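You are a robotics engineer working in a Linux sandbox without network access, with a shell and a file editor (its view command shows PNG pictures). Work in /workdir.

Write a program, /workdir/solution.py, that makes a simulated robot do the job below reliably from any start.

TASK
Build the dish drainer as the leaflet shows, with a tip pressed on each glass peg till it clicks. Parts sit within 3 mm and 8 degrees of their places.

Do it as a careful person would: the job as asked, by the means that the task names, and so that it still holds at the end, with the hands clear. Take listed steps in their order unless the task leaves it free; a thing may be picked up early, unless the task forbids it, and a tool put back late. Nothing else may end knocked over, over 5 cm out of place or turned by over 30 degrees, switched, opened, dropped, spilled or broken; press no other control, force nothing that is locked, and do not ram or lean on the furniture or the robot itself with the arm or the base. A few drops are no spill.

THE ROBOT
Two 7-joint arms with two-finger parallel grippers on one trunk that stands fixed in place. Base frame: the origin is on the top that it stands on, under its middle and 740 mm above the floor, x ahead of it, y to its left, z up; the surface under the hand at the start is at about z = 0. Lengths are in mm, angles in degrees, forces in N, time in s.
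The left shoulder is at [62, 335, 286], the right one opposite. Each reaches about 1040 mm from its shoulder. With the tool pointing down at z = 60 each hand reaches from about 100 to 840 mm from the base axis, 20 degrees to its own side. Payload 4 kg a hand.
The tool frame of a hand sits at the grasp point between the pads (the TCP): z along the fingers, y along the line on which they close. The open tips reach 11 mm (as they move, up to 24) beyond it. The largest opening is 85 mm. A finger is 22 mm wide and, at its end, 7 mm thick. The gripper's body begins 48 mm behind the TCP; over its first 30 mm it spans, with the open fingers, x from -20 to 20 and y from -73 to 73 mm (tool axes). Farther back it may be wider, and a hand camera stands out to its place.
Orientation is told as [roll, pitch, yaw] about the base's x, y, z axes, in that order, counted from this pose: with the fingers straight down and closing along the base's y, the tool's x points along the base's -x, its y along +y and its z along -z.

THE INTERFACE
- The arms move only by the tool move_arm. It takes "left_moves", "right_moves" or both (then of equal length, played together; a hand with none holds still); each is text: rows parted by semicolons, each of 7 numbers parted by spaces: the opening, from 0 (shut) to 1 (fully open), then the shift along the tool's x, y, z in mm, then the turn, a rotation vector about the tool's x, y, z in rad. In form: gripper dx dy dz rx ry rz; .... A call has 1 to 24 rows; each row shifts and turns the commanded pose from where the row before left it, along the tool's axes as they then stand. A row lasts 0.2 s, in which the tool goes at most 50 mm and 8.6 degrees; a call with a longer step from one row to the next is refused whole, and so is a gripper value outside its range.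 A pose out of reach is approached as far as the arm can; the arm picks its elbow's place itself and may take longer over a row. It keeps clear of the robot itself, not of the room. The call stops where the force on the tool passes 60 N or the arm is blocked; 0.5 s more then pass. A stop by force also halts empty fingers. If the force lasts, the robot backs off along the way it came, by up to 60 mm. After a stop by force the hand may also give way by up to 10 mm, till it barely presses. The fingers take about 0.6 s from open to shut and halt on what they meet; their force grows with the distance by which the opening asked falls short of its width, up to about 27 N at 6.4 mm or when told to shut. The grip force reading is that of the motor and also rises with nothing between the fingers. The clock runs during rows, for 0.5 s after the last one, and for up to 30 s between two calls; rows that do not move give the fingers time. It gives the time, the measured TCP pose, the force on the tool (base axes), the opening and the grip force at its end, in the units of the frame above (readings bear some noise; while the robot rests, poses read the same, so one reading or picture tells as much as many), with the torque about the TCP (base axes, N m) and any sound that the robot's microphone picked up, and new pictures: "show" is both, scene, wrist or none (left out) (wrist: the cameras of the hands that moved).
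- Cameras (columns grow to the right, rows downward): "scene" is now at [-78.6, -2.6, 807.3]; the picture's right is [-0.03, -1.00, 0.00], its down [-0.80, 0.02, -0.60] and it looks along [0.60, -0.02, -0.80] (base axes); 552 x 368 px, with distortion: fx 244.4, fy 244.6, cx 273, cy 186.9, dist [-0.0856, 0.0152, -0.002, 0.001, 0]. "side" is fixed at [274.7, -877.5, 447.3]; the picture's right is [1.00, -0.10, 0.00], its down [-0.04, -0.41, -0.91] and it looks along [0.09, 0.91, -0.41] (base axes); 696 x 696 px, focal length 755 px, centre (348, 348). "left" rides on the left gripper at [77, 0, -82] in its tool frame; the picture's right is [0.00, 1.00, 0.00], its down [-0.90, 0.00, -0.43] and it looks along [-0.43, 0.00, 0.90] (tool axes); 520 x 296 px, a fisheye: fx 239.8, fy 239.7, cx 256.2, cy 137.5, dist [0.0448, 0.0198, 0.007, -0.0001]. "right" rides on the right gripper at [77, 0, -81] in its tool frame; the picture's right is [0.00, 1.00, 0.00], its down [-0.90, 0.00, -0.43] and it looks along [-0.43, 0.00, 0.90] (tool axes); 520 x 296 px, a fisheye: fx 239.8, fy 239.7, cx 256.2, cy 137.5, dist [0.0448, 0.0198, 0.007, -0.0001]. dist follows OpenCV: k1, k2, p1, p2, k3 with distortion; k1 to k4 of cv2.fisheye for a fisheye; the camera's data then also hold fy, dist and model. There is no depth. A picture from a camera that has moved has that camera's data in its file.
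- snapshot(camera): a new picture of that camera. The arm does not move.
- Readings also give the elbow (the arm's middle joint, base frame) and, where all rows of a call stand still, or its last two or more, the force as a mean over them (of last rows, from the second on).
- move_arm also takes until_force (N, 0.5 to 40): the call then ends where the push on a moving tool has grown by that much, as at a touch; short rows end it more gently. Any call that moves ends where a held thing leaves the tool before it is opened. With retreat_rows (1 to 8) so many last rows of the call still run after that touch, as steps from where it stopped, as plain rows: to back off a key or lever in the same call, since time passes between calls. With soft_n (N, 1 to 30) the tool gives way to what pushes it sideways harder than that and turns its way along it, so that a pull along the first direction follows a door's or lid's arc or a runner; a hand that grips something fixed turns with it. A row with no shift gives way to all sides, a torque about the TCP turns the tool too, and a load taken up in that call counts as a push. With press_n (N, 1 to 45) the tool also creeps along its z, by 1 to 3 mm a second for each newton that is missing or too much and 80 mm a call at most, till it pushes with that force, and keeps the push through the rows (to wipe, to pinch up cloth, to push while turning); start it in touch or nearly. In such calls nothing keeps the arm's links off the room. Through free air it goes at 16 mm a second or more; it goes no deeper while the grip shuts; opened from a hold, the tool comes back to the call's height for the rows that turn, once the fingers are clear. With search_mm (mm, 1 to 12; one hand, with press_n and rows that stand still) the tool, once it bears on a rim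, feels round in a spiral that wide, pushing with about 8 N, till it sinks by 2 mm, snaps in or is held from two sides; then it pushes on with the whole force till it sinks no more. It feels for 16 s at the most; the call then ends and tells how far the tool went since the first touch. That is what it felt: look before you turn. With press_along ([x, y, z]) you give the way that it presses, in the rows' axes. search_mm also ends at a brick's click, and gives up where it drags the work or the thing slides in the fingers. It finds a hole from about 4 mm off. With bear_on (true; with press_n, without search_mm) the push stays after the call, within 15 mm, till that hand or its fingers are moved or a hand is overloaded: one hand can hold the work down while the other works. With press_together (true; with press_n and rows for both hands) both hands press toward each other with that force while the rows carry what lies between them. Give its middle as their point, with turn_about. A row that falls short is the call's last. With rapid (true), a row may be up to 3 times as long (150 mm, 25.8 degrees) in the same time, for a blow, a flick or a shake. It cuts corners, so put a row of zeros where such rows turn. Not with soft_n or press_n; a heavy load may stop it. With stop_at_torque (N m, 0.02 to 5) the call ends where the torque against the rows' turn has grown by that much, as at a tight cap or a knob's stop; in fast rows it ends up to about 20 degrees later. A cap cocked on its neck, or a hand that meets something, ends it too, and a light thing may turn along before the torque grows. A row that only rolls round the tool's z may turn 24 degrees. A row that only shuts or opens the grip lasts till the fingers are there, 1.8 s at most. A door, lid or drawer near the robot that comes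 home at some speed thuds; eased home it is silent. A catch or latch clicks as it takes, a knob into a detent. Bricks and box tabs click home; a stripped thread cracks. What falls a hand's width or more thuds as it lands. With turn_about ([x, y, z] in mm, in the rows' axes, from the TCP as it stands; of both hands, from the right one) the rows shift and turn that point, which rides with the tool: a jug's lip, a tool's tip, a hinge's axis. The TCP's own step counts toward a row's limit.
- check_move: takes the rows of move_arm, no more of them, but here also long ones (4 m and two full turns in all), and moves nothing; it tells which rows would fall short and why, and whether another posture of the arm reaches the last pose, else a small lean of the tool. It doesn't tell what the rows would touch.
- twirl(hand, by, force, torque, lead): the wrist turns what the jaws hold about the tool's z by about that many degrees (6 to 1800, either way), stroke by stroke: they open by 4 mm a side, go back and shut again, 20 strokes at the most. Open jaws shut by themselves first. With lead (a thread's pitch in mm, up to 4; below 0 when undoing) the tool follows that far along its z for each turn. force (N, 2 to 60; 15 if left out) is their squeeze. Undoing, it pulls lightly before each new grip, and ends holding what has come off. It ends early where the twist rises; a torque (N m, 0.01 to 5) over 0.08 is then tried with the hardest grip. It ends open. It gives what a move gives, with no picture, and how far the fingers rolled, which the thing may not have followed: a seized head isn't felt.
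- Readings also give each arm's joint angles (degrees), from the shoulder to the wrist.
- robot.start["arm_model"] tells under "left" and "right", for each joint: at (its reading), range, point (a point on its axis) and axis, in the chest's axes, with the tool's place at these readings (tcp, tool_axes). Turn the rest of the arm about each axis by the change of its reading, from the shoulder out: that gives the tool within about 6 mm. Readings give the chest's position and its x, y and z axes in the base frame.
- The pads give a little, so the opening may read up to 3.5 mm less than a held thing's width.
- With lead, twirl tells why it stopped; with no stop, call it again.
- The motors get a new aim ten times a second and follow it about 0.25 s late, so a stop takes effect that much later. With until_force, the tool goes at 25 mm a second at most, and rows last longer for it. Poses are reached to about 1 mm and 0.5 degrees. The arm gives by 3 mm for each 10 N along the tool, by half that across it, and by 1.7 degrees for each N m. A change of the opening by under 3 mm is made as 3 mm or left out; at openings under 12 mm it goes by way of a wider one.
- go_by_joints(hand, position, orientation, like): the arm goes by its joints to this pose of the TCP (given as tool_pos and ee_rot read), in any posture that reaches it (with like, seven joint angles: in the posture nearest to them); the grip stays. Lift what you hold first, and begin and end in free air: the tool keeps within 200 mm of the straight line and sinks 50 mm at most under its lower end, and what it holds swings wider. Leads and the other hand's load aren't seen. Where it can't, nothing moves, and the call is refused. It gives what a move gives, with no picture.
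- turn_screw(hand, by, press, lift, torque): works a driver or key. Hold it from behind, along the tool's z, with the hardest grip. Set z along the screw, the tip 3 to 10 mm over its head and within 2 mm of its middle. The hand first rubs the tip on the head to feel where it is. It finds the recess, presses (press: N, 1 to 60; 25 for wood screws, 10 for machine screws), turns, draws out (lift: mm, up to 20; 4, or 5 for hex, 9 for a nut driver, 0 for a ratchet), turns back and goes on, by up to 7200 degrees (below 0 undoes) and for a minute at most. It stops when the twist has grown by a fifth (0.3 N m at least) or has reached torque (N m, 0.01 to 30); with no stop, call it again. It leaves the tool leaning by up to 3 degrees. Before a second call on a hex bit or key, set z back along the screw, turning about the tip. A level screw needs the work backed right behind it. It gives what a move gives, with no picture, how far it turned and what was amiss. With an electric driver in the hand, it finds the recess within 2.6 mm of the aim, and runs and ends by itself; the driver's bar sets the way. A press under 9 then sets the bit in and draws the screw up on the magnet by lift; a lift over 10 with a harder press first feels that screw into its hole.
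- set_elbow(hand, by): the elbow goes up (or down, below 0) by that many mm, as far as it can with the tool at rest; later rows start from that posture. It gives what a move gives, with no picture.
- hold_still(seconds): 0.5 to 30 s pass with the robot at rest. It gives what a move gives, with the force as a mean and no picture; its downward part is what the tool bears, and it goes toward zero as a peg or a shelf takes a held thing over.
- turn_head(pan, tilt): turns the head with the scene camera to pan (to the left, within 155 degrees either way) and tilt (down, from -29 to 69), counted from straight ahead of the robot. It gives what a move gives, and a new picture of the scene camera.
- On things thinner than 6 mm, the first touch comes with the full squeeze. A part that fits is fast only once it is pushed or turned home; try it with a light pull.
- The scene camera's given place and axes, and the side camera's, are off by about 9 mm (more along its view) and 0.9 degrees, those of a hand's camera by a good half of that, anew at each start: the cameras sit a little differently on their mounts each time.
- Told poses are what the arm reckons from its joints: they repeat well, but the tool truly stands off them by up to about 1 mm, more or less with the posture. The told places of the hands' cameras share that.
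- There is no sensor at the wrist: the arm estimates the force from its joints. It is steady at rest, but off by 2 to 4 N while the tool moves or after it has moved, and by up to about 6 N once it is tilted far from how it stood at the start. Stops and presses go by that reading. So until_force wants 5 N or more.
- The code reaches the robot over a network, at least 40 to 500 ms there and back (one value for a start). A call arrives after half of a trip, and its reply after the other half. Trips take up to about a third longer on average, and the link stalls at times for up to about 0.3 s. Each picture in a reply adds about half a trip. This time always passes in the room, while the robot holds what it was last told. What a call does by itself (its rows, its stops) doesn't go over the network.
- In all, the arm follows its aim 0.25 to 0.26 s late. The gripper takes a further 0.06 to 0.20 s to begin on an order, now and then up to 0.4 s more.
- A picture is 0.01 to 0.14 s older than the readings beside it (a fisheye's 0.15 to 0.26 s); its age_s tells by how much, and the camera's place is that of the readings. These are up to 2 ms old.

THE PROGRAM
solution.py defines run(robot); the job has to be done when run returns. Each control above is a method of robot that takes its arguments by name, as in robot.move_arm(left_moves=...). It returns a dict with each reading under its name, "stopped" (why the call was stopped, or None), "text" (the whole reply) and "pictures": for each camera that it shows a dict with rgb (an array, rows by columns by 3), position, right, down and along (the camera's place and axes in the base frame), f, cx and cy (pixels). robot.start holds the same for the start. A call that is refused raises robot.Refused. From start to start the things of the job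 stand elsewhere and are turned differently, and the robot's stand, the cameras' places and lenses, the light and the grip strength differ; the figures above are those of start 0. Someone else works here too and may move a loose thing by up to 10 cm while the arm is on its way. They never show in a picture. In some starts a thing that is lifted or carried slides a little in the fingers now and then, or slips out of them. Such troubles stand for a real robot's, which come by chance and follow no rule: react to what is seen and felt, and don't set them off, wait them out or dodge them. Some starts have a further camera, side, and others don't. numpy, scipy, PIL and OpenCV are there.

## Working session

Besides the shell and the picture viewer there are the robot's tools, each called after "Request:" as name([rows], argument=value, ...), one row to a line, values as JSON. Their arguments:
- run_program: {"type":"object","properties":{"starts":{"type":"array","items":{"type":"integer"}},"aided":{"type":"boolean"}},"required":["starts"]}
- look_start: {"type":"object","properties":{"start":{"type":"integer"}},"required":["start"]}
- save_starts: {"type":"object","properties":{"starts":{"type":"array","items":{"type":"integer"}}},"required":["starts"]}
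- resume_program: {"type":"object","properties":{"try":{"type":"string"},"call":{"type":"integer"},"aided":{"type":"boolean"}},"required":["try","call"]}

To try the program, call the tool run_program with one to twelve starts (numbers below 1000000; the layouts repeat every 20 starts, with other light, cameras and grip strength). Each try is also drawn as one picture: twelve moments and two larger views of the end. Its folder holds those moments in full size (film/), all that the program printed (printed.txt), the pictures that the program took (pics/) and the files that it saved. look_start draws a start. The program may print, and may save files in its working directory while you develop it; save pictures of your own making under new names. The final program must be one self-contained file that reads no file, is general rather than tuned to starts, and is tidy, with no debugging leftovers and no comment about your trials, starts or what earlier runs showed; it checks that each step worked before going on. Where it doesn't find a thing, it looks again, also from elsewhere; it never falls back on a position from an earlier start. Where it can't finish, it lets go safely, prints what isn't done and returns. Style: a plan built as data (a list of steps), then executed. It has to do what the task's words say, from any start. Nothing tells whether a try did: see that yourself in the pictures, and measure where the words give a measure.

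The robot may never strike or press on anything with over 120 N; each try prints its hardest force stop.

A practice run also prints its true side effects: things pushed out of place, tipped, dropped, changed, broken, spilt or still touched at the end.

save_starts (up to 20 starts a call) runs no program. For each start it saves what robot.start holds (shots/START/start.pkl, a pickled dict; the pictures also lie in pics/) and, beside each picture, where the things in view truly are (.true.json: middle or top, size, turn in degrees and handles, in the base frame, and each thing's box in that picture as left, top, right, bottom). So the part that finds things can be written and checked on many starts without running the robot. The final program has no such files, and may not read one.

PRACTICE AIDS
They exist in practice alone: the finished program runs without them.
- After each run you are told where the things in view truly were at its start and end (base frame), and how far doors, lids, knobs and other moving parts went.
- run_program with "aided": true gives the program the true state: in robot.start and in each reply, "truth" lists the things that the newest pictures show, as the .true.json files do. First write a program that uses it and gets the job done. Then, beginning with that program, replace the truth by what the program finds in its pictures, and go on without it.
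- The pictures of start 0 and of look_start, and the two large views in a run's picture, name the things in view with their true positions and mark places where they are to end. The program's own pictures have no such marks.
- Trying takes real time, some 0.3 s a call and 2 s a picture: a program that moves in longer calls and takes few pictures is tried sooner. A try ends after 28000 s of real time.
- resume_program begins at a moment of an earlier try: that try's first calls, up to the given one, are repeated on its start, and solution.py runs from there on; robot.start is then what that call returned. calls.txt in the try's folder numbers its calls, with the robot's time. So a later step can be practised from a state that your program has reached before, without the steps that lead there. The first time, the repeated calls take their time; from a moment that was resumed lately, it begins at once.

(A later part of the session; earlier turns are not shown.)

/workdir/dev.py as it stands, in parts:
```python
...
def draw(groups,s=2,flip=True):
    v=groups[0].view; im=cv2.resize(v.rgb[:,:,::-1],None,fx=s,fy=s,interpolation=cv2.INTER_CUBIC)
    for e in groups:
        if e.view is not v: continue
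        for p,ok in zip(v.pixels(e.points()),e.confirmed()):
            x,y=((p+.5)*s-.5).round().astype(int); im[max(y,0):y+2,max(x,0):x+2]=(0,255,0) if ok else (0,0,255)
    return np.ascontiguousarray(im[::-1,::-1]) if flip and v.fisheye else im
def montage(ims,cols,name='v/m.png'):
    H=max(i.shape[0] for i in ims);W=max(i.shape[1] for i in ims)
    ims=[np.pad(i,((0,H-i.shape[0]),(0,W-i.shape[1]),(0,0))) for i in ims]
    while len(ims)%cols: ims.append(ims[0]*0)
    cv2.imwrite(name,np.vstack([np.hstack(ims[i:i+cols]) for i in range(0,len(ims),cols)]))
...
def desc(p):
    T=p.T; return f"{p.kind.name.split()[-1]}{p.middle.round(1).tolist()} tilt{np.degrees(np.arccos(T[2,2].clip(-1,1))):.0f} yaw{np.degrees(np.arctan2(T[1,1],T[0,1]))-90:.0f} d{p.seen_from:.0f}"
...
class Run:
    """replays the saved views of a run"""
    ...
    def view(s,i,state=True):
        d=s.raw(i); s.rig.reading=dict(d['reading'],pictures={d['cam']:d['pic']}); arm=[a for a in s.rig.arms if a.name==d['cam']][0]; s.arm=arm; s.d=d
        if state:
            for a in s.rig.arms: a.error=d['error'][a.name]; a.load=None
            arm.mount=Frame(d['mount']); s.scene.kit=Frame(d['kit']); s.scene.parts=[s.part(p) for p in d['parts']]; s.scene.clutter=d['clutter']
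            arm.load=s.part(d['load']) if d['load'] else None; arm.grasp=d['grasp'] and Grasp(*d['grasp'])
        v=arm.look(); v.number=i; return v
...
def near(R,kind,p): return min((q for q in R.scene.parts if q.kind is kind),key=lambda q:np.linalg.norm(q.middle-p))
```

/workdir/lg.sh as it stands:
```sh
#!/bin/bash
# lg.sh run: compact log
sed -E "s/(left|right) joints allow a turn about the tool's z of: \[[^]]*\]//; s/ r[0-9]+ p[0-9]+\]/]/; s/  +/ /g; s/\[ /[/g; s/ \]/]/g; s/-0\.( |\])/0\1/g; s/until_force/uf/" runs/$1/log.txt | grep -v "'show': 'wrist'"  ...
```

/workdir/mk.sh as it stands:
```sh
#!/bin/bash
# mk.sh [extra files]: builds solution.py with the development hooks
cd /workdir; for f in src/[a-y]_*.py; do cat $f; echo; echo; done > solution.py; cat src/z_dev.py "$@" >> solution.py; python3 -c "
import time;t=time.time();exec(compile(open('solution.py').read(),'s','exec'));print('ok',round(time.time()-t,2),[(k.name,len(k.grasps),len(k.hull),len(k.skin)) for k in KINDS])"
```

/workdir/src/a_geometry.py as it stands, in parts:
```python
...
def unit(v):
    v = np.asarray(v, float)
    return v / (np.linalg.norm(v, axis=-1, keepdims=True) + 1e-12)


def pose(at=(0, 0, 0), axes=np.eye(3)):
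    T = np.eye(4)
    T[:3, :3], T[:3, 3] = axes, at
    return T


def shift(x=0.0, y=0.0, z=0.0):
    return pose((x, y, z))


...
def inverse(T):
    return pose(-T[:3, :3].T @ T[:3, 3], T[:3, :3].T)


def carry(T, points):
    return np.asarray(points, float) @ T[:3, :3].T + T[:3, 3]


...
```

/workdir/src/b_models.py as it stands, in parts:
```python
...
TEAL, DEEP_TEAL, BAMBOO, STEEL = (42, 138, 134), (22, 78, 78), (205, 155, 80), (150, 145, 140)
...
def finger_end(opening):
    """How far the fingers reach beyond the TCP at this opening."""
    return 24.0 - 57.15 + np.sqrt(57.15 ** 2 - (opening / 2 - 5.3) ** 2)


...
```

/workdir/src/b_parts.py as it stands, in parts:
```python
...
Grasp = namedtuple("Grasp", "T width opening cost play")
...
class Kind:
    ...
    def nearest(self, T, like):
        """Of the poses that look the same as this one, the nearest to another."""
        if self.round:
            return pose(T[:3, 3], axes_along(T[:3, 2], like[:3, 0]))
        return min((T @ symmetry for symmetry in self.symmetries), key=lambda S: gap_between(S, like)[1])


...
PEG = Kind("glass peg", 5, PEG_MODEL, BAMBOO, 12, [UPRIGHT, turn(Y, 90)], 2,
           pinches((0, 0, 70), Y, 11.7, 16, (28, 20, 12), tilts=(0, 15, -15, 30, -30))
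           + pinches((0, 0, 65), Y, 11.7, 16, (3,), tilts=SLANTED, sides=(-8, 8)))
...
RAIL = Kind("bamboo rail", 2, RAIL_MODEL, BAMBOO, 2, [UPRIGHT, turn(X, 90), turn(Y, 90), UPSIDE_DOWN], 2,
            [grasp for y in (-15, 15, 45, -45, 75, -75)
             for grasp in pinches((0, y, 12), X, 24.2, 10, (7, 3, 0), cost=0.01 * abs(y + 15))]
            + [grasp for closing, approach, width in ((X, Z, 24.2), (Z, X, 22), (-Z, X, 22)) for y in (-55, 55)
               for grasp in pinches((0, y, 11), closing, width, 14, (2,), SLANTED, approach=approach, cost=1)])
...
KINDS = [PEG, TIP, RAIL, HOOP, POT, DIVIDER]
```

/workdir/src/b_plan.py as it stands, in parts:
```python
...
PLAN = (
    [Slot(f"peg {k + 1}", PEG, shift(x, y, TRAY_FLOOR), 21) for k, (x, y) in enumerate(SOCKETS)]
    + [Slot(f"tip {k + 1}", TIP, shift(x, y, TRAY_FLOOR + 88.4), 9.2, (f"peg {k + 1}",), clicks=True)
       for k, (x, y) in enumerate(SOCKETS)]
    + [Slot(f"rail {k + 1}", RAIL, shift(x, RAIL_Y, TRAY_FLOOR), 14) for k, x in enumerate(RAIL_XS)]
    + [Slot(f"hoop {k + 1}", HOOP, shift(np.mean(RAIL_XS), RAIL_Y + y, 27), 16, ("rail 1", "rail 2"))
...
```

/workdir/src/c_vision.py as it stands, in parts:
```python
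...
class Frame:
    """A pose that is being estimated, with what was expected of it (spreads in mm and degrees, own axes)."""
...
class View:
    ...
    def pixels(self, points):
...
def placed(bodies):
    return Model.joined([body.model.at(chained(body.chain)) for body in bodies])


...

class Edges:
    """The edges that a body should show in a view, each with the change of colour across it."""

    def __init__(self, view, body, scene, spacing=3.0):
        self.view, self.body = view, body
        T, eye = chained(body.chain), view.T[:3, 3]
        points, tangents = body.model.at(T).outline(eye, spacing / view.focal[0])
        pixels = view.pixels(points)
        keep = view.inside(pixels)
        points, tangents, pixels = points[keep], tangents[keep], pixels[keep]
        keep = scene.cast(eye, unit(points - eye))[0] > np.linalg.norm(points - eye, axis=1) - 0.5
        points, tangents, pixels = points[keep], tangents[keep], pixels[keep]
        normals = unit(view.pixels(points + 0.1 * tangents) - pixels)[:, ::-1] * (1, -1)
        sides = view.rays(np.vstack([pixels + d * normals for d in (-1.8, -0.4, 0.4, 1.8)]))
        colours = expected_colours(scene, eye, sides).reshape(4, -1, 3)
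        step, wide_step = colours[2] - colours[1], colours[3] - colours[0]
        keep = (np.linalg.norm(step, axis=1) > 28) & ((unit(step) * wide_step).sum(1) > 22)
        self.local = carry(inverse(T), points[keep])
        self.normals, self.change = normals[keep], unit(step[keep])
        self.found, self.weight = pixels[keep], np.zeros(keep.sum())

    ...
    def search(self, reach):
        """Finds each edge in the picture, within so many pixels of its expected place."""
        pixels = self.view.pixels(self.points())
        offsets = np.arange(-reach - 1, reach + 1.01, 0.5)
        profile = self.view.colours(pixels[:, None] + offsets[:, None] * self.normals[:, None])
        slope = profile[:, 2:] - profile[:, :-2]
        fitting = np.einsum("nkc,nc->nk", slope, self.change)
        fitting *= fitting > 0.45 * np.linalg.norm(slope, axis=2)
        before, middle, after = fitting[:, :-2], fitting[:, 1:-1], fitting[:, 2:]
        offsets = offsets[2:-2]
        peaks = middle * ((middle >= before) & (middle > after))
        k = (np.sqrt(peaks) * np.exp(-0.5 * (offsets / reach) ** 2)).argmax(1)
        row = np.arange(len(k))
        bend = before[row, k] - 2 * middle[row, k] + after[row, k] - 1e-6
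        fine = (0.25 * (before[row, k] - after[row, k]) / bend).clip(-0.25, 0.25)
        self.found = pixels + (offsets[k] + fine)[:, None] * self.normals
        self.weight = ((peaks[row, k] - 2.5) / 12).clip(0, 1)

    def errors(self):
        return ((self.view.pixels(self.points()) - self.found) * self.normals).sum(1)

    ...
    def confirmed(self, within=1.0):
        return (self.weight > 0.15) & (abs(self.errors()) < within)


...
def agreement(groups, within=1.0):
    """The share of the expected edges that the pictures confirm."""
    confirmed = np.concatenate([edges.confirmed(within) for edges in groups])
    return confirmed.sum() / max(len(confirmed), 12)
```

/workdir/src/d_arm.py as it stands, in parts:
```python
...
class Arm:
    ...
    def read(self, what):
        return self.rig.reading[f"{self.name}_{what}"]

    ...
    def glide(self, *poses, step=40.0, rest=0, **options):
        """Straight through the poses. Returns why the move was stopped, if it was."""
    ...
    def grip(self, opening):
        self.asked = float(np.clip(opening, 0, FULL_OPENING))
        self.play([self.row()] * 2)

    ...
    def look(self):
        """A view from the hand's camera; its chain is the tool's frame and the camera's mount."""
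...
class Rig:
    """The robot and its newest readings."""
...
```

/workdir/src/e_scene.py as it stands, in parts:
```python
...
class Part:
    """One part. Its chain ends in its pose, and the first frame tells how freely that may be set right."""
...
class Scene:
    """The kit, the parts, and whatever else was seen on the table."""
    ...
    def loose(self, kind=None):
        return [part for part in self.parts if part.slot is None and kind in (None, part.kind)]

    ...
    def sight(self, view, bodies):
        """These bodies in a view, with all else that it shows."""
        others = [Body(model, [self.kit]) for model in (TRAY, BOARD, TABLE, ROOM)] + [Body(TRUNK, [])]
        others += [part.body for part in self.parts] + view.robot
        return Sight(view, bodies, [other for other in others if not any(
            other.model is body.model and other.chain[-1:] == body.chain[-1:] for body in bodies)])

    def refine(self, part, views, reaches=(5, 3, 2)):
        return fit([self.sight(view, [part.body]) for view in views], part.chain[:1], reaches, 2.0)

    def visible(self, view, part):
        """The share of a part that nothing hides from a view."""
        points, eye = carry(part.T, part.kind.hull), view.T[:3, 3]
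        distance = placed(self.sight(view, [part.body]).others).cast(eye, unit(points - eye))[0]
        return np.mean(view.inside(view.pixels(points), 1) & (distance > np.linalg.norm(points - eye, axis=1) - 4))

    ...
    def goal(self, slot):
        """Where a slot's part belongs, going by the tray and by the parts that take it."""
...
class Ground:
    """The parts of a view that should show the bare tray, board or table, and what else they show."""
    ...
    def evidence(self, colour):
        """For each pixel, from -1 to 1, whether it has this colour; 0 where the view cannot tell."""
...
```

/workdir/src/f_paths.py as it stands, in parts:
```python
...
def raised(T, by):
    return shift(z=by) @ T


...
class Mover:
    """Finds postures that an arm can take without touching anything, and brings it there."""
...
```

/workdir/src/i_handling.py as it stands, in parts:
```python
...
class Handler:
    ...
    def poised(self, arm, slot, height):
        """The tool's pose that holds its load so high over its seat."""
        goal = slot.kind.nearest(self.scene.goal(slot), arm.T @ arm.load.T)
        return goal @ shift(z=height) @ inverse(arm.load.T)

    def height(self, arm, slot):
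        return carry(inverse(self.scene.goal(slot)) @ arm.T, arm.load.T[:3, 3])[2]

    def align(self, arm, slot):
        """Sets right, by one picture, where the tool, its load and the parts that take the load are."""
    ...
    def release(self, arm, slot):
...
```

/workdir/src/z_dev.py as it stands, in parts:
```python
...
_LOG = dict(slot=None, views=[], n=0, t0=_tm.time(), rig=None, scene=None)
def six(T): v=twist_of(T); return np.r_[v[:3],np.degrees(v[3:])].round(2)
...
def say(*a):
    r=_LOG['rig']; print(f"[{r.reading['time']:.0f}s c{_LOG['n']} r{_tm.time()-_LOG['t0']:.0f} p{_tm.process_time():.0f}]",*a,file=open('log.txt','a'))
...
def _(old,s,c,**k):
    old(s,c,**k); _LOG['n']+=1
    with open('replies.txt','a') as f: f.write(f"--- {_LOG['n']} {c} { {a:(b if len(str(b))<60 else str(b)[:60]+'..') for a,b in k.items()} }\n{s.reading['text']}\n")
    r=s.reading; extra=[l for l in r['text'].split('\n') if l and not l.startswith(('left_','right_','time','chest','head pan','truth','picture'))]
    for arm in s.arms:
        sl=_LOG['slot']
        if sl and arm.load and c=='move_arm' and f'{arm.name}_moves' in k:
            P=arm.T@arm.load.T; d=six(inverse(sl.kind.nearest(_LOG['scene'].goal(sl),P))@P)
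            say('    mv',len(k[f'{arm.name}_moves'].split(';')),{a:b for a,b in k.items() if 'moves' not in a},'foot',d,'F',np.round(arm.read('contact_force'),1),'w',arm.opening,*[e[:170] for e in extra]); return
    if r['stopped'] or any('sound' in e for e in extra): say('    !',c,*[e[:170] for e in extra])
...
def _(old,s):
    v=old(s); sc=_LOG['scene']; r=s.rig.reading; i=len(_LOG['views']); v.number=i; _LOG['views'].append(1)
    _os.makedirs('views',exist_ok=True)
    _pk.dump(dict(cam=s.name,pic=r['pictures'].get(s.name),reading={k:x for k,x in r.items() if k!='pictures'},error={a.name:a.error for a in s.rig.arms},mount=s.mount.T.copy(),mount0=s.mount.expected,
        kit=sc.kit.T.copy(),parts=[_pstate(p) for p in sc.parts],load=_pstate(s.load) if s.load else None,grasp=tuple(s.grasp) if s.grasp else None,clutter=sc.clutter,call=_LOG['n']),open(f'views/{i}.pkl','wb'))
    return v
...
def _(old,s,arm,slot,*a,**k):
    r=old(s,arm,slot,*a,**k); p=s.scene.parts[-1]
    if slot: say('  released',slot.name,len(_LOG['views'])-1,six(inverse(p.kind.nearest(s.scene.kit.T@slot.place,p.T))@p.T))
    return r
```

View /workdir/v/m.png

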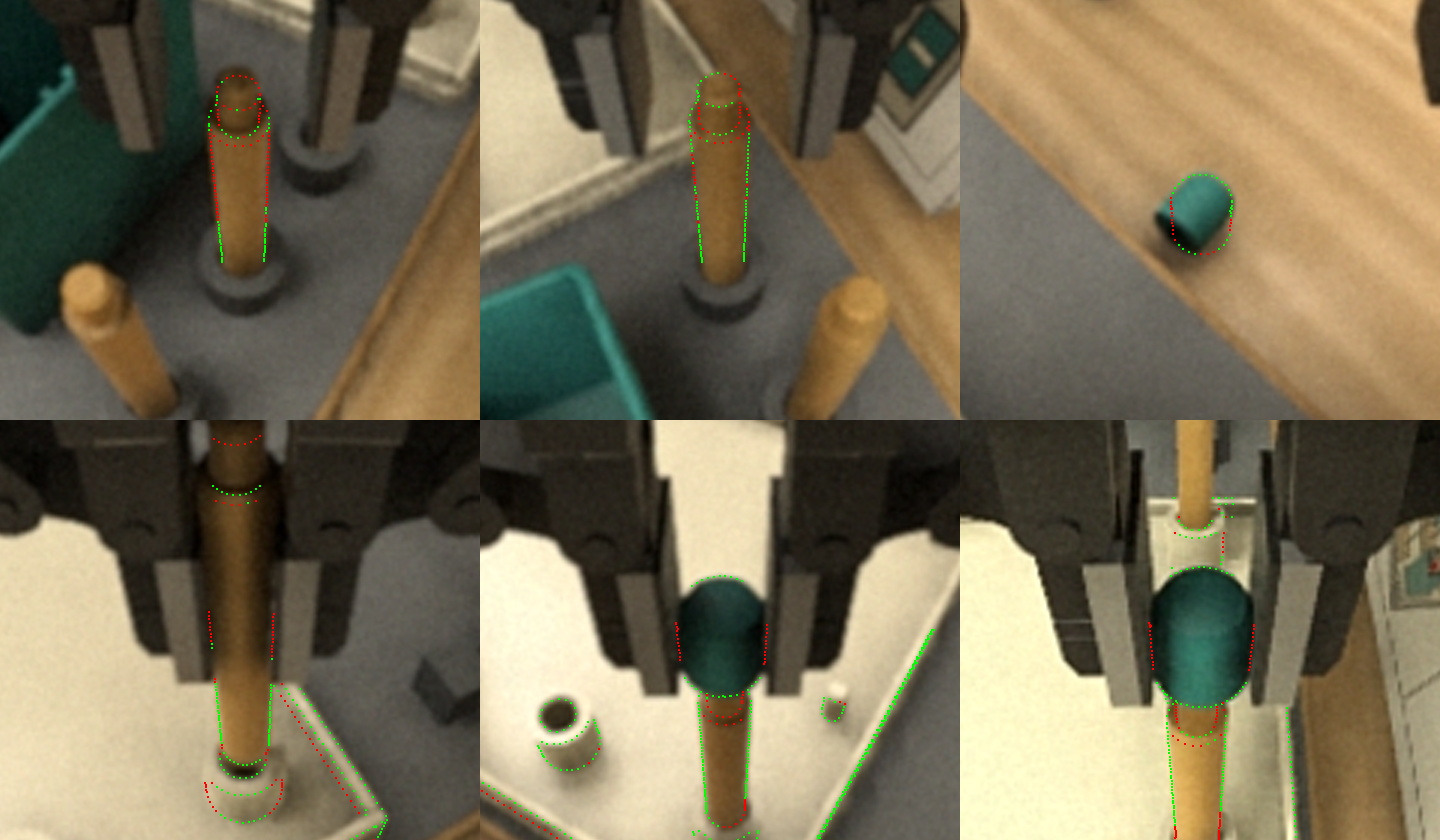

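```bash
cd /workdir && python3 - <<'EOF'
def sub(f,a,b,n=1):
    s=open(f).read(); assert a in s,(f,a); open(f,'w').write(s.replace(a,b,n))
f='src/z_dev.py'
sub(f,"mount0=s.mount.expected,","mount0=s.mount.expected,mounts={a.name:a.mount and a.mount.T.copy() for a in s.rig.arms},asked={a.name:a.asked for a in s.rig.arms},held=s.held_width,")
sub(f,"l.startswith(('left_','right_',","l.startswith(('left joints allow','right joints allow','left_','right_',")
sub(f,'''*[e[:170] for e in extra]); return''','''*[e.split('; the commanded')[0].replace('the force on the tool changed by as much as was asked','F')[:170] for e in extra]); return''')
sub(f,"if sl and arm.load and c=='move_arm' and f'{arm.name}_moves' in k:","if sl and arm.load and c=='move_arm' and f'{arm.name}_moves' in k and 'show' not in k:")
sub(f,"'foot',d,'F',np.round(arm.read('contact_force'),1)","'foot',d.round(1),'F',np.round(arm.read('contact_force'),1)")
sub(f,"P=arm.T@arm.load.T; d=six(inverse(sl.kind.nearest(_LOG['scene'].goal(sl),P))@P)","P=arm.T@arm.load.T; G=_LOG['scene'].goal(sl); d=six(inverse(G)@sl.kind.nearest(P,G))")
sub(f,"six(inverse(p.kind.nearest(s.scene.kit.T@slot.place,p.T))@p.T))","six(inverse(s.scene.kit.T@slot.place)@p.kind.nearest(p.T,s.scene.kit.T@slot.place)))")
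EOF
cat > exp/res.py <<'EOF'
def restore(robot,run,i):
    import pickle,glob
    base='/workdir/runs/'+run; now=robot.start; first=pickle.load(open(base+'/start.pkl','rb'))
    robot.start=dict(first,**now); rig=Rig(robot); sc=Scene(rig); d=pickle.load(open(f'{base}/views/{i}.pkl','rb'))
    KN={k.name:k for k in KINDS}
    def part(p):
        ch=[]
        for T,E,sp in p['chain']: f=Frame(E); f.T=T; f.spread=sp; ch.append(f)
        q=Part(KN[p['kind']],ch,p['seen'],p['standing']); q.slot=p['slot'] and next(x for x in PLAN if x.name==p['slot']); return q
    mounts=d.get('mounts')
    if not mounts:
        mounts={}
        for k in range(8,len(glob.glob(base+'/views/*'))): e=pickle.load(open(f'{base}/views/{k}.pkl','rb')); mounts[e['cam']]=e['mount']
    for a in rig.arms:
        a.error=d['error'][a.name]; a.mount=Frame(mounts[a.name])
        if a.name==d['cam']:
            arm=a
            if d['load']: a.load=part(d['load']); a.grasp=Grasp(*d['grasp']); a.held_width=d.get('held') or a.opening; a.asked=0
    sc.kit=Frame(d['kit']); sc.parts=[part(p) for p in d['parts']]; sc.clutter=d['clutter']
    return rig,sc,arm
SL={s.name:s for s in PLAN}
EOF
cat > exp/e7.py <<'EOF'
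def run(robot):
    rig,sc,arm=restore(robot,'008_start21',35); mv=Mover(rig,sc); h=Handler(rig,sc,mv); slot=SL['tip 1']; _LOG['slot']=slot
    h.align(arm,slot); arm.glide(h.poised(arm,slot,14),step=1.5); arm.glide(h.poised(arm,slot,11),step=1.5)
    for k in range(16):
        arm.glide(h.poised(arm,slot,h.height(arm,slot)-1.3),step=1,rest=3)
        if 'snap' in rig.reading['text']: break
    arm.glide(h.poised(arm,slot,h.height(arm,slot)-1.3),step=1,rest=3)
    h.align(arm,slot); h.release(arm,slot); say([t for t in rig.reading['truth'] if 'tip' in t['name'] or 'peg' in t['name']][-1])
    p=sc.parts[-1]; arm.grip(0); top=carry(p.T,(0,0,20.3)); T=pose(top,arm.T[:3,:3])@shift(z=-finger_end(0))
    arm.glide(raised(T,6)); 
    for k in range(12):
        arm.glide(pose([*T[:2,3],arm.T[2,3]-2],T[:3,:3]),step=1,rest=3); say('press',(arm.T-T)[:3,3].round(1),arm.read('contact_force'),arm.opening)
        if arm.read('contact_force')[2]>32: break
    arm.glide(raised(T,30)); arm.look()
EOF
./mk.sh exp/res.py exp/e7.py; sed -n 130,135p runs/008_start21/calls.txt | cut -c1-150
```

```text
ok 1.28 [('glass peg', 23, 120, 8), ('peg tip', 46, 68, 10), ('bamboo rail', 135, 304, 88), ('plate hoop', 26, 360, 40), ('cutlery pot', 42, 908, 70), ('pot divider', 43, 156, 23)]
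130 291.4 s move_arm
131 292.6 s move_arm
132 295.1 s move_arm
133 296.2 s move_arm
134 298.6 s move_arm
135 299.9 s move_arm
```

Request:
resume_program(try="008_start21", call=133, aided=true)

```text
start 21: the program ran to its end; ended at 360 s after 36 calls; force stops 0; side effects: none; picture: runs/009_start21/film.png
truly, at the start (base frame, mm): bamboo rail middle [156.0, 157.0, 17.0], turned -59.0 degrees; bamboo rail middle [292.0, 258.0, 22.0], turned -90.0 degrees; plate hoop middle [415.0, 342.0, 60.0], turned -90.0 degrees; plate hoop middle [415.0, 308.0, 60.0], turned -90.0 degrees; plate hoop middle [415.0, 274.0, 60.0], turned -90.0 degrees; plate hoop middle [415.0, 240.0, 60.0], turned -90.0 degrees; plate hoop middle [415.0, 206.0, 60.0], turned -90.0 degrees; plate hoop middle [415.0, 172.0, 60.0], turned -90.0 degrees; glass peg middle [463.0, -240.0, 60.0], turned -90.0 degrees; glass peg middle [463.0, -287.0, 60.0], turned -90.0 degrees; glass peg middle [463.0, -334.0, 60.0], turned -90.0 degrees; glass peg middle [463.0, -381.0, 60.0], turned -90.0 degrees; glass peg middle [463.0, -428.0, 60.0], turned -90.0 degrees; cutlery pot middle [396.0, -291.0, 50.0], turned -5.0 degrees; pot divider middle [358.0, -385.0, 58.0], turned -90.0 degrees; peg tip middle [237.0, -10.0, 21.0], turned 53.0 degrees
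truly, at the end (base frame, mm): bamboo rail middle [156.0, 157.0, 17.0], turned -59.0 degrees; bamboo rail middle [292.0, 258.0, 22.0], turned -90.0 degrees; plate hoop middle [415.0, 342.0, 60.0], turned -90.0 degrees; plate hoop middle [415.0, 307.0, 60.0], turned -90.0 degrees; plate hoop middle [415.0, 273.0, 60.0], turned -90.0 degrees; plate hoop middle [415.0, 239.0, 60.0], turned -90.0 degrees; plate hoop middle [415.0, 205.0, 60.0], turned -90.0 degrees; plate hoop middle [415.0, 171.0, 60.0], turned -90.0 degrees; glass peg middle [464.0, 88.0, 70.0], turned 0.0 degrees; glass peg middle [463.0, -287.0, 60.0], turned -89.0 degrees; glass peg middle [464.0, -40.0, 70.0], turned -30.0 degrees; glass peg middle [464.0, -104.0, 70.0], turned -60.0 degrees; glass peg middle [464.0, -168.0, 70.0], turned -61.0 degrees; cutlery pot middle [396.0, -291.0, 50.0], turned -5.0 degrees; pot divider middle [358.0, -385.0, 58.0], turned -90.0 degrees; peg tip middle [464.0, 88.0, 119.0], turned 84.0 degrees
```

```bash
cd /workdir && ./lg.sh 009_start21 300; grep -m2 -B3 -A3 "heard" runs/009_start21/replies.txt | cut -c1-200; python3 -c "
import pickle;d=pickle.load(open('runs/008_start21/views/37.pkl','rb'));print(d['reading'].keys())"
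```

```text
[298s c1] align 0 load [-0.49 -0.26 0.5 0.02 -1.45 0.01] tool [0.21 -0.19 -0.6 0.04 0.08 0.04] ok ['25/44', '569/710', '84/112']
[300s c2] mv 4 {} foot [0 -0.2 13.2 -0.2 0. 0] F [-0.1 2. 1.4] w 16.8
[301s c3] mv 2 {} foot [-0.1 0.5 11.7 0.3 0 0] F [0.5 0.4 0.8] w 16.8
[303s c4] mv 5 {} foot [0. -0.4 10.6 -0.2 -0.1 0.] F [0.5 1.6 1.8] w 16.8
[305s c5] mv 5 {} foot [0.2 -0.2 10.1 -0.1 -0.2 0.] F [0.4 1.3 3.4] w 16.8
[307s c6] mv 5 {} foot [-0.3 0.4 9.7 0 0.3 0] F [0.1 1.3 3.1] w 16.8
[308s c7] mv 5 {} foot [0.2 -0.4 8.7 0.1 -0.3 0] F [-1. 1.6 3.7] w 16.8
[310s c8] mv 5 {} foot [-0.3 0.5 7.7 0.2 0.1 0.] F [-1.2 0.9 4.6] w 16.8
[312s c9] mv 5 {} foot [0.5 0.4 7.4 -0.2 -0.1 0.] F [-0.5 1. 5.3] w 16.8
[314s c10] mv 5 {} foot [0.3 0.3 7. -0.2 -0.1 0.] F [-0.3 0.9 6.7] w 16.8
[315s c11] mv 5 {} foot [-0.1 -0.2 6.9 0.3 0 0] F [-1.3 2.1 6.9] w 16.8
[317s c12] mv 5 {} foot [0.1 0.2 6.4 0.1 0.2 0.] F [-1.5 1.3 8.9] w 16.8
[319s c13] mv 5 {} foot [0.6 0.2 6.1 -0.2 -0.1 0.] F [-1.2 1.8 9.8] w 16.8
[321s c14] mv 5 {} foot [0.4 0.4 5.7 -0.1 -0.2 0.] F [-1.7 1.9 11.9] w 16.8
[322s c15] mv 5 {} foot [-0.6 -0.9 1.7 0.2 0.2 0.] F [-1.8 3.3 8.9] w 16.8 heard: snap
[324s c16] mv 5 {} foot [0.4 0.6 1.8 0.2 0.1 0.] F [-2.1 2.4 10.5] w 16.8
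[325s c17] align 1 load [-0.53 -0.28 0.52 0.03 -1.45 0.01] tool [-0.02 0.24 -0.32 0.02 -0.03 -0.02] ok ['25/44', '413/599', '62/69']
[331s c20] released tip 1 2 [0.64 0.27 -0.03 0.34 0.33 0.]
[331s c20] {'name': 'peg tip', 'centre': [464.0, 88.0, 119.0], 'size': [17.0, 17.0, 20.0], 'yaw': 84.0, 'tilt': 0, 'foot_top_z': [109.0, 129.0]}
[336s c23] press [-0.1 0.3 3.6] [-2.6, 1.7, 0.0] 0.0
[338s c24] press [1.2 0.1 1.8] [-2.5, 1.7, 0.9] 0.0
[340s c25] press [-0.6 0.1 0.1] [-2.1, 1.0, 3.7] 0.0
[342s c26] press [-0.1 -0.1 -0.1] [-1.6, 1.1, 6.1] 0.0
[344s c27] press [0.4 0.6 -0.2] [-1.7, 1.6, 8.3] 0.0
[346s c28] press [0.8 0.8 -0.3] [-2.3, 1.8, 10.6] 0.0
[348s c29] press [-0.4 -0.3 -0.6] [-2.3, 2.0, 12.9] 0.0
[350s c30] press [1.1 0.8 -0.4] [-2.1, 1.4, 15.9] 0.0
[352s c31] press [0.4 0. -0.7] [-1.1, 1.8, 19.0] 0.0
[354s c32] press [0.2 0. -0.8] [-1.0, 1.7, 21.6] 0.0
[356s c33] press [0.6 0.5 -0.9] [-0.7, 1.5, 22.9] 0.0
[358s c34] press [0.1 -0.1 -0.9] [-0.5, 1.8, 25.3] 0.0
chest position: [0.0, 0.0, 285.9]
chest axes: [[1.0, 0.0, 0.0001], [0.0, 1.0, 0.0], [-0.0001, 0.0, 1.0]]
head pan, tilt: [0.0, 55.0]
heard: snap
--- 16 move_arm {'right_moves': '0.00000 0.46934 -0.28987 0.66248 -0.00202 0.00092 -0.00006; ..'}
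time: 324.2
left_tool_pos: [465.0, 400.0, 754.8]
dict_keys(['stopped', 'text', 'time', 'left_tool_pos', 'left_ee_rot', 'left_contact_force', 'left_mean force', 'left_ft_torque', 'left_gripper_width', 'left_grip_force', 'left_joint angles', 'left_elbow', 'right_tool_pos', 'right_ee_rot', 'right_contact_force', 'right_mean force', 'right_ft_torque', 'right_gripper_width', 'right_grip_force', 'right_joint angles', 'right_elbow', "right joints allow a turn about the tool's z of", 'chest position', 'chest axes', 'head pan, tilt', 'truth'])
```

```bash
cd /workdir && cat > t9.py <<'EOF'
exec(open('dev.py').read())
ims=[]
R=Run('008_start21')
v=R.view(15); q=near(R,PEG,(464,-287,60)); e=R.scene.refine(q,[v])[0]
k=np.argsort(e.local[:,2]+1000*(e.local[:,1]>0)); print(np.c_[e.local[k,2],e.errors()[k],e.weight[k]][::6].round(1).tolist())
px=v.pixels(q.middle+[0,0,25]).round().astype(int); print(v.rgb[px[1],px[0]-16:px[0]+17].T)
v=R.view(62); q=near(R,RAIL,(156,157,17)); e=R.scene.refine(q,[v]); print(desc(q),agreement(e),R.scene.visible(v,q)); ims.append(draw(e,2))
R.scene.parts.remove(q); g=Ground(v,placed(R.scene.sight(v,[]).others)); m=v.rgb[:,:,::-1].copy(); m[g.evidence(BAMBOO)>0]=(0,0,255); m[~g.open]//=2; ims.append(m[::-1,::-1])
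montage(ims,2)
EOF
python3 t9.py
```

```text
[[18.7, -0.1, 1.0], [27.7, 0.3, 1.0], [36.7, -0.2, 1.0], [45.7, 2.3, 0.0], [54.7, 1.8, 0.0], [63.7, 2.3, 0.1], [72.7, 1.9, 0.1], [81.7, 2.4, 0.0], [88.4, 1.2, 0.0], [88.4, 1.7, 0.0], [88.4, -0.4, 1.0], [88.4, -1.1, 1.0], [95.9, -0.5, 0.9], [97.6, 1.3, 1.0], [20.2, 0.0, 1.0], [29.2, 0.1, 1.0], [38.2, 0.3, 1.0], [47.2, -1.0, 0.8], [56.2, 1.7, 0.2], [65.2, -2.1, 0.4], [74.2, 2.2, 0.0], [83.2, 1.9, 0.0], [88.4, 0.2, 0.4], [89.0, 1.5, 1.0], [97.0, -1.3, 0.6], [97.6, 0.7, 0.1]]
[[ 49  42  42  48  52  57  72 100 120 125 124 125 120 124 125 126 126 123 124 124 127 126 123 124 122 105  67  29  21  17  16  12  16]
 [ 45  39  39  45  50  50  58  77  89  89  87  86  83  87  88  89  91  89  90  90  93  91  88  91  89  79  49  20  15  14  15  12  21]
 [ 40  35  36  42  44  41  43  50  50  48  42  41  37  42  43  43  45  44  45  46  47  45  43  49  52  48  29   8  10  11  11  11  16]]
rail[157.2, 157.5, 17.5] tilt6 yaw31 d262 0.752895752895753 1.0
```

View /workdir/v/m.png

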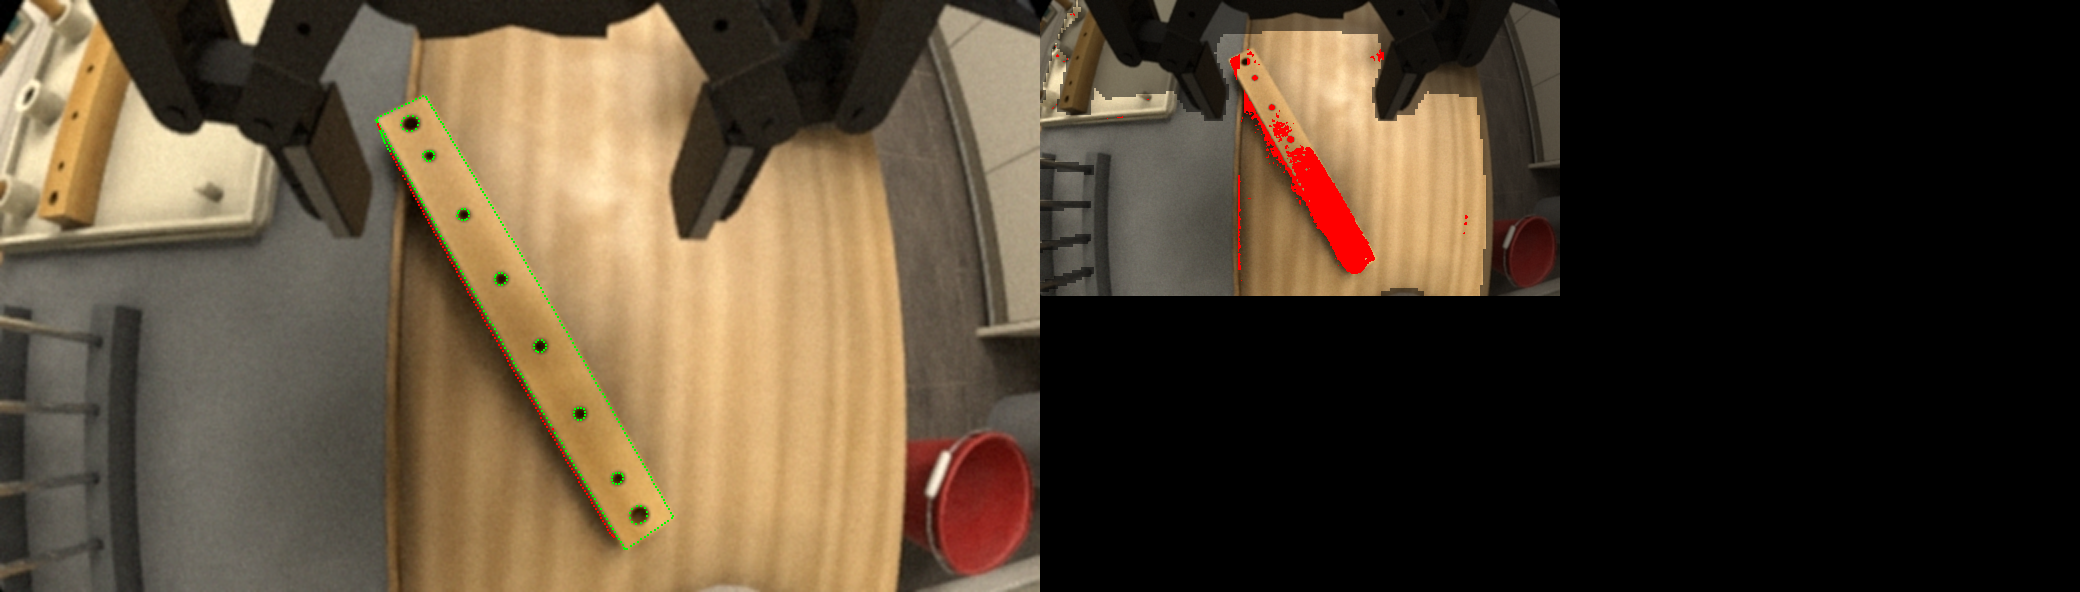

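```bash
cd /workdir && cat > t12.py <<'EOF'
exec(open('dev.py').read())
cv2.setNumThreads(1)
for k in sys.argv[1:]:
    SHADING=np.eye(3)-(1-float(k))/3; print('k',k)
    out=[];nul=[]
    for run,idx in(('008_start21',(10,15,17,22,27,33,40,45,51,57)),('008_start20',(10,15,20,25,30,36))):
        R=Run(run)
        for i in idx:
            v=R.view(i); q=min(R.scene.loose(),key=lambda q:np.linalg.norm(q.middle-carry(R.arm.T,(0,0,60)))); T=q.chain[0].T
            e=R.scene.refine(q,[v]); out.append(f"{q.kind.name[-3:]}{agreement(e,1.2):.2f}")
            q.chain[0].T=q.chain[0].expected=shift(17,-19)@T; e=R.scene.refine(q,[v]); nul.append(f"{agreement(e,1.2):.2f}")
    print(*out); print(*nul)
    R=Run('008_start21'); h=Handler(R.rig,R.scene,R.mover)
    for i,name in((11,'peg 1'),(18,'peg 3'),(28,'peg 5'),(34,'tip 1'),(41,'tip 3'),(58,'rail 1')):
        v=R.view(i); slot=[s for s in PLAN if s.name==name][0]; f=R.arm.load.chain[0]; e0=R.arm.T; e=h.align(R.arm,slot)
        print(name,six(inverse(f.expected)@f.T),six(inverse(e0)@R.arm.T),[f'{x.confirmed().sum()}/{len(x.weight)}' for x in e])
EOF
python3 - <<'EOF'
def sub(f,a,b,n=1):
    s=open(f).read(); assert a in s,(f,a); open(f,'w').write(s.replace(a,b,n))
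f='src/c_vision.py'
sub(f,"class Edges:","# Shadows make brightness a poor guide, so colours are compared with most of it taken out.\nSHADING = np.eye(3) - 0.65 / 3\n\n\nclass Edges:")
sub(f,"unit(step[keep])","unit(step[keep] @ SHADING)")
sub(f,"slope = profile[:, 2:] - profile[:, :-2]","slope = (profile[:, 2:] - profile[:, :-2]) @ SHADING")
sub(f,"((peaks[row, k] - 2.5) / 12)","((peaks[row, k] - 2.5 * SHADING.sum()/3) / (12*SHADING.sum()/3))")
EOF
export OMP_NUM_THREADS=1 OPENBLAS_NUM_THREADS=1; python3 t12.py 1 0.5 > /tmp/a.txt & python3 t12.py 0.35 0.2 > /tmp/b.txt; wait; cat /tmp/a.txt /tmp/b.txt | sed -E 's/  +/ /g'
```

```text
k 1
peg0.71 peg0.46 peg0.56 peg0.71 peg0.65 tip1.00 tip1.00 tip1.00 tip1.00 ail0.84 peg0.73 peg0.56 peg0.64 peg0.65 peg0.68 tip1.00
0.10 0.21 0.21 0.22 0.19 0.00 0.15 0.00 0.19 0.12 0.05 0.09 0.07 0.06 0.09 0.12
peg 1 [ 0.12 -0.62 0.77 -0.01 -1.34 -0.02] [ 0.19 -0.14 0.15 0.05 0.08 -0.04] ['88/125', '761/1016']
peg 3 [-0.91 -0.6 0.33 0.16 -1.23 0.01] [ 0.25 0.02 -0.18 0.03 -0.09 0.04] ['84/117', '826/1072']
peg 5 [-0.68 -0.26 -0.04 0.08 -1.12 0. ] [-1.04 -1.6 1.73 -0.04 -0.06 0.05] ['81/114', '492/725']
tip 1 [-0.53 -0.28 0.55 0.03 -1.57 0.01] [-0.23 1.28 -1.34 -0.22 -0.01 0.06] ['26/55', '548/696', '88/115']
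tip 3 [-0.03 0.05 -0.28 -0. 0.41 -0. ] [ 0.04 0.38 0.3 -0. 0.01 -0.01] ['28/55', '401/509', '86/131']
rail 1 [-0.18 -0.18 0.17 -0.05 0.28 -0.04] [ 1.63 -0.92 -0.3 -0.05 0.07 -0.1 ] ['353/463', '836/1137']
k 0.5
peg0.76 peg0.68 peg0.76 peg0.79 peg0.74 tip1.00 tip1.00 tip1.00 tip1.00 ail0.88 peg0.76 peg0.78 peg0.82 peg0.71 peg0.80 tip1.00
0.11 0.16 0.17 0.21 0.19 0.00 0.10 0.01 0.05 0.14 0.06 0.06 0.07 0.05 0.07 0.33
peg 1 [ 0.12 -0.6 0.84 -0.02 -1.27 -0.02] [ 0.19 -0.14 0.15 0.05 0.08 -0.04] ['87/123', '762/1016']
peg 3 [-0.94 -0.57 0.35 0.17 -1.29 0.01] [ 0.24 0.03 -0.17 0.02 -0.09 0.04] ['86/115', '822/1073']
peg 5 [-0.7 -0.28 -0.01 0.07 -1.07 0. ] [-1.06 -1.59 1.74 -0.04 -0.06 0.06] ['86/118', '491/723']
tip 1 [-0.52 -0.31 0.56 0.04 -1.54 0.01] [-0.23 1.29 -1.32 -0.21 -0.01 0.07] ['26/55', '553/696', '88/115']
tip 3 [ 0.04 -0.01 -0.3 -0.01 0.48 0. ] [ 0.05 0.38 0.32 -0.01 0.01 -0.01] ['30/49', '400/510', '87/132']
rail 1 [-0.15 -0.18 0.14 -0.04 0.31 -0.06] [ 1.63 -0.91 -0.31 -0.04 0.07 -0.1 ] ['415/462', '835/1137']
k 0.35
peg0.78 peg0.85 peg0.81 peg0.80 peg0.79 tip1.00 tip1.00 tip1.00 tip1.00 ail0.91 peg0.76 peg0.82 peg0.81 peg0.77 peg0.81 tip1.00
0.16 0.18 0.16 0.21 0.17 0.00 0.12 0.03 0.11 0.18 0.04 0.06 0.07 0.06 0.06 0.35
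peg 1 [ 0.12 -0.59 0.85 -0.03 -1.29 -0.02] [ 0.17 -0.13 0.16 0.05 0.09 -0.04] ['88/122', '766/1016']
peg 3 [-0.97 -0.57 0.37 0.17 -1.27 0.01] [ 0.24 0.04 -0.17 0.03 -0.09 0.04] ['85/115', '823/1073']
peg 5 [-0.88 -0.21 0.37 0.15 -1.11 0. ] [-1.1 -1.57 1.75 -0.05 -0.06 0.07] ['88/117', '492/723']
tip 1 [-0.53 -0.29 0.58 0.05 -1.54 0.01] [-0.24 1.29 -1.31 -0.22 -0.01 0.07] ['28/49', '560/696', '85/115']
tip 3 [ 0.01 -0.03 -0.26 -0.01 0.45 0. ] [ 0.03 0.4 0.34 -0.01 0.02 -0.02] ['33/48', '402/509', '91/132']
rail 1 [-0.29 -0.2 0.33 0.04 0.18 -0.02] [ 1.64 -0.9 -0.32 -0.04 0.07 -0.1 ] ['419/460', '834/1136']
k 0.2
peg0.78 peg0.87 peg0.81 peg0.81 peg0.85 tip1.00 tip1.00 tip1.00 tip1.00 ail0.97 peg0.78 peg0.82 peg0.84 peg0.80 peg0.85 tip1.00
0.28 0.28 0.24 0.24 0.30 0.22 0.20 0.22 0.21 0.28 0.04 0.03 0.04 0.04 0.04 0.34
peg 1 [ 0.14 -0.57 0.92 -0.07 -1.31 -0.02] [ 0.18 -0.13 0.16 0.05 0.08 -0.03] ['94/122', '764/1016']
peg 3 [-1.02 -0.61 0.53 0.05 -1.35 0.01] [ 0.23 0.06 -0.15 0.03 -0.1 0.05] ['85/114', '816/1071']
peg 5 [-0.95 -0.2 0.46 0.13 -1.15 0. ] [-1.15 -1.55 1.78 -0.05 -0.07 0.06] ['91/115', '507/723']
tip 1 [-0.58 -0.47 0.66 0.03 -1.29 0.02] [-0.25 1.31 -1.22 -0.22 -0.01 0.08] ['32/41', '563/689', '83/116']
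tip 3 [-0.02 -0.1 -0.16 -0.09 0.24 0. ] [-0.01 0.46 0.39 -0.01 0.02 -0.02] ['42/48', '406/514', '96/134']
rail 1 [-0.31 -0.21 0.35 0.07 0.14 -0.01] [ 1.65 -0.9 -0.34 -0.03 0.06 -0.09] ['417/460', '837/1136']
```

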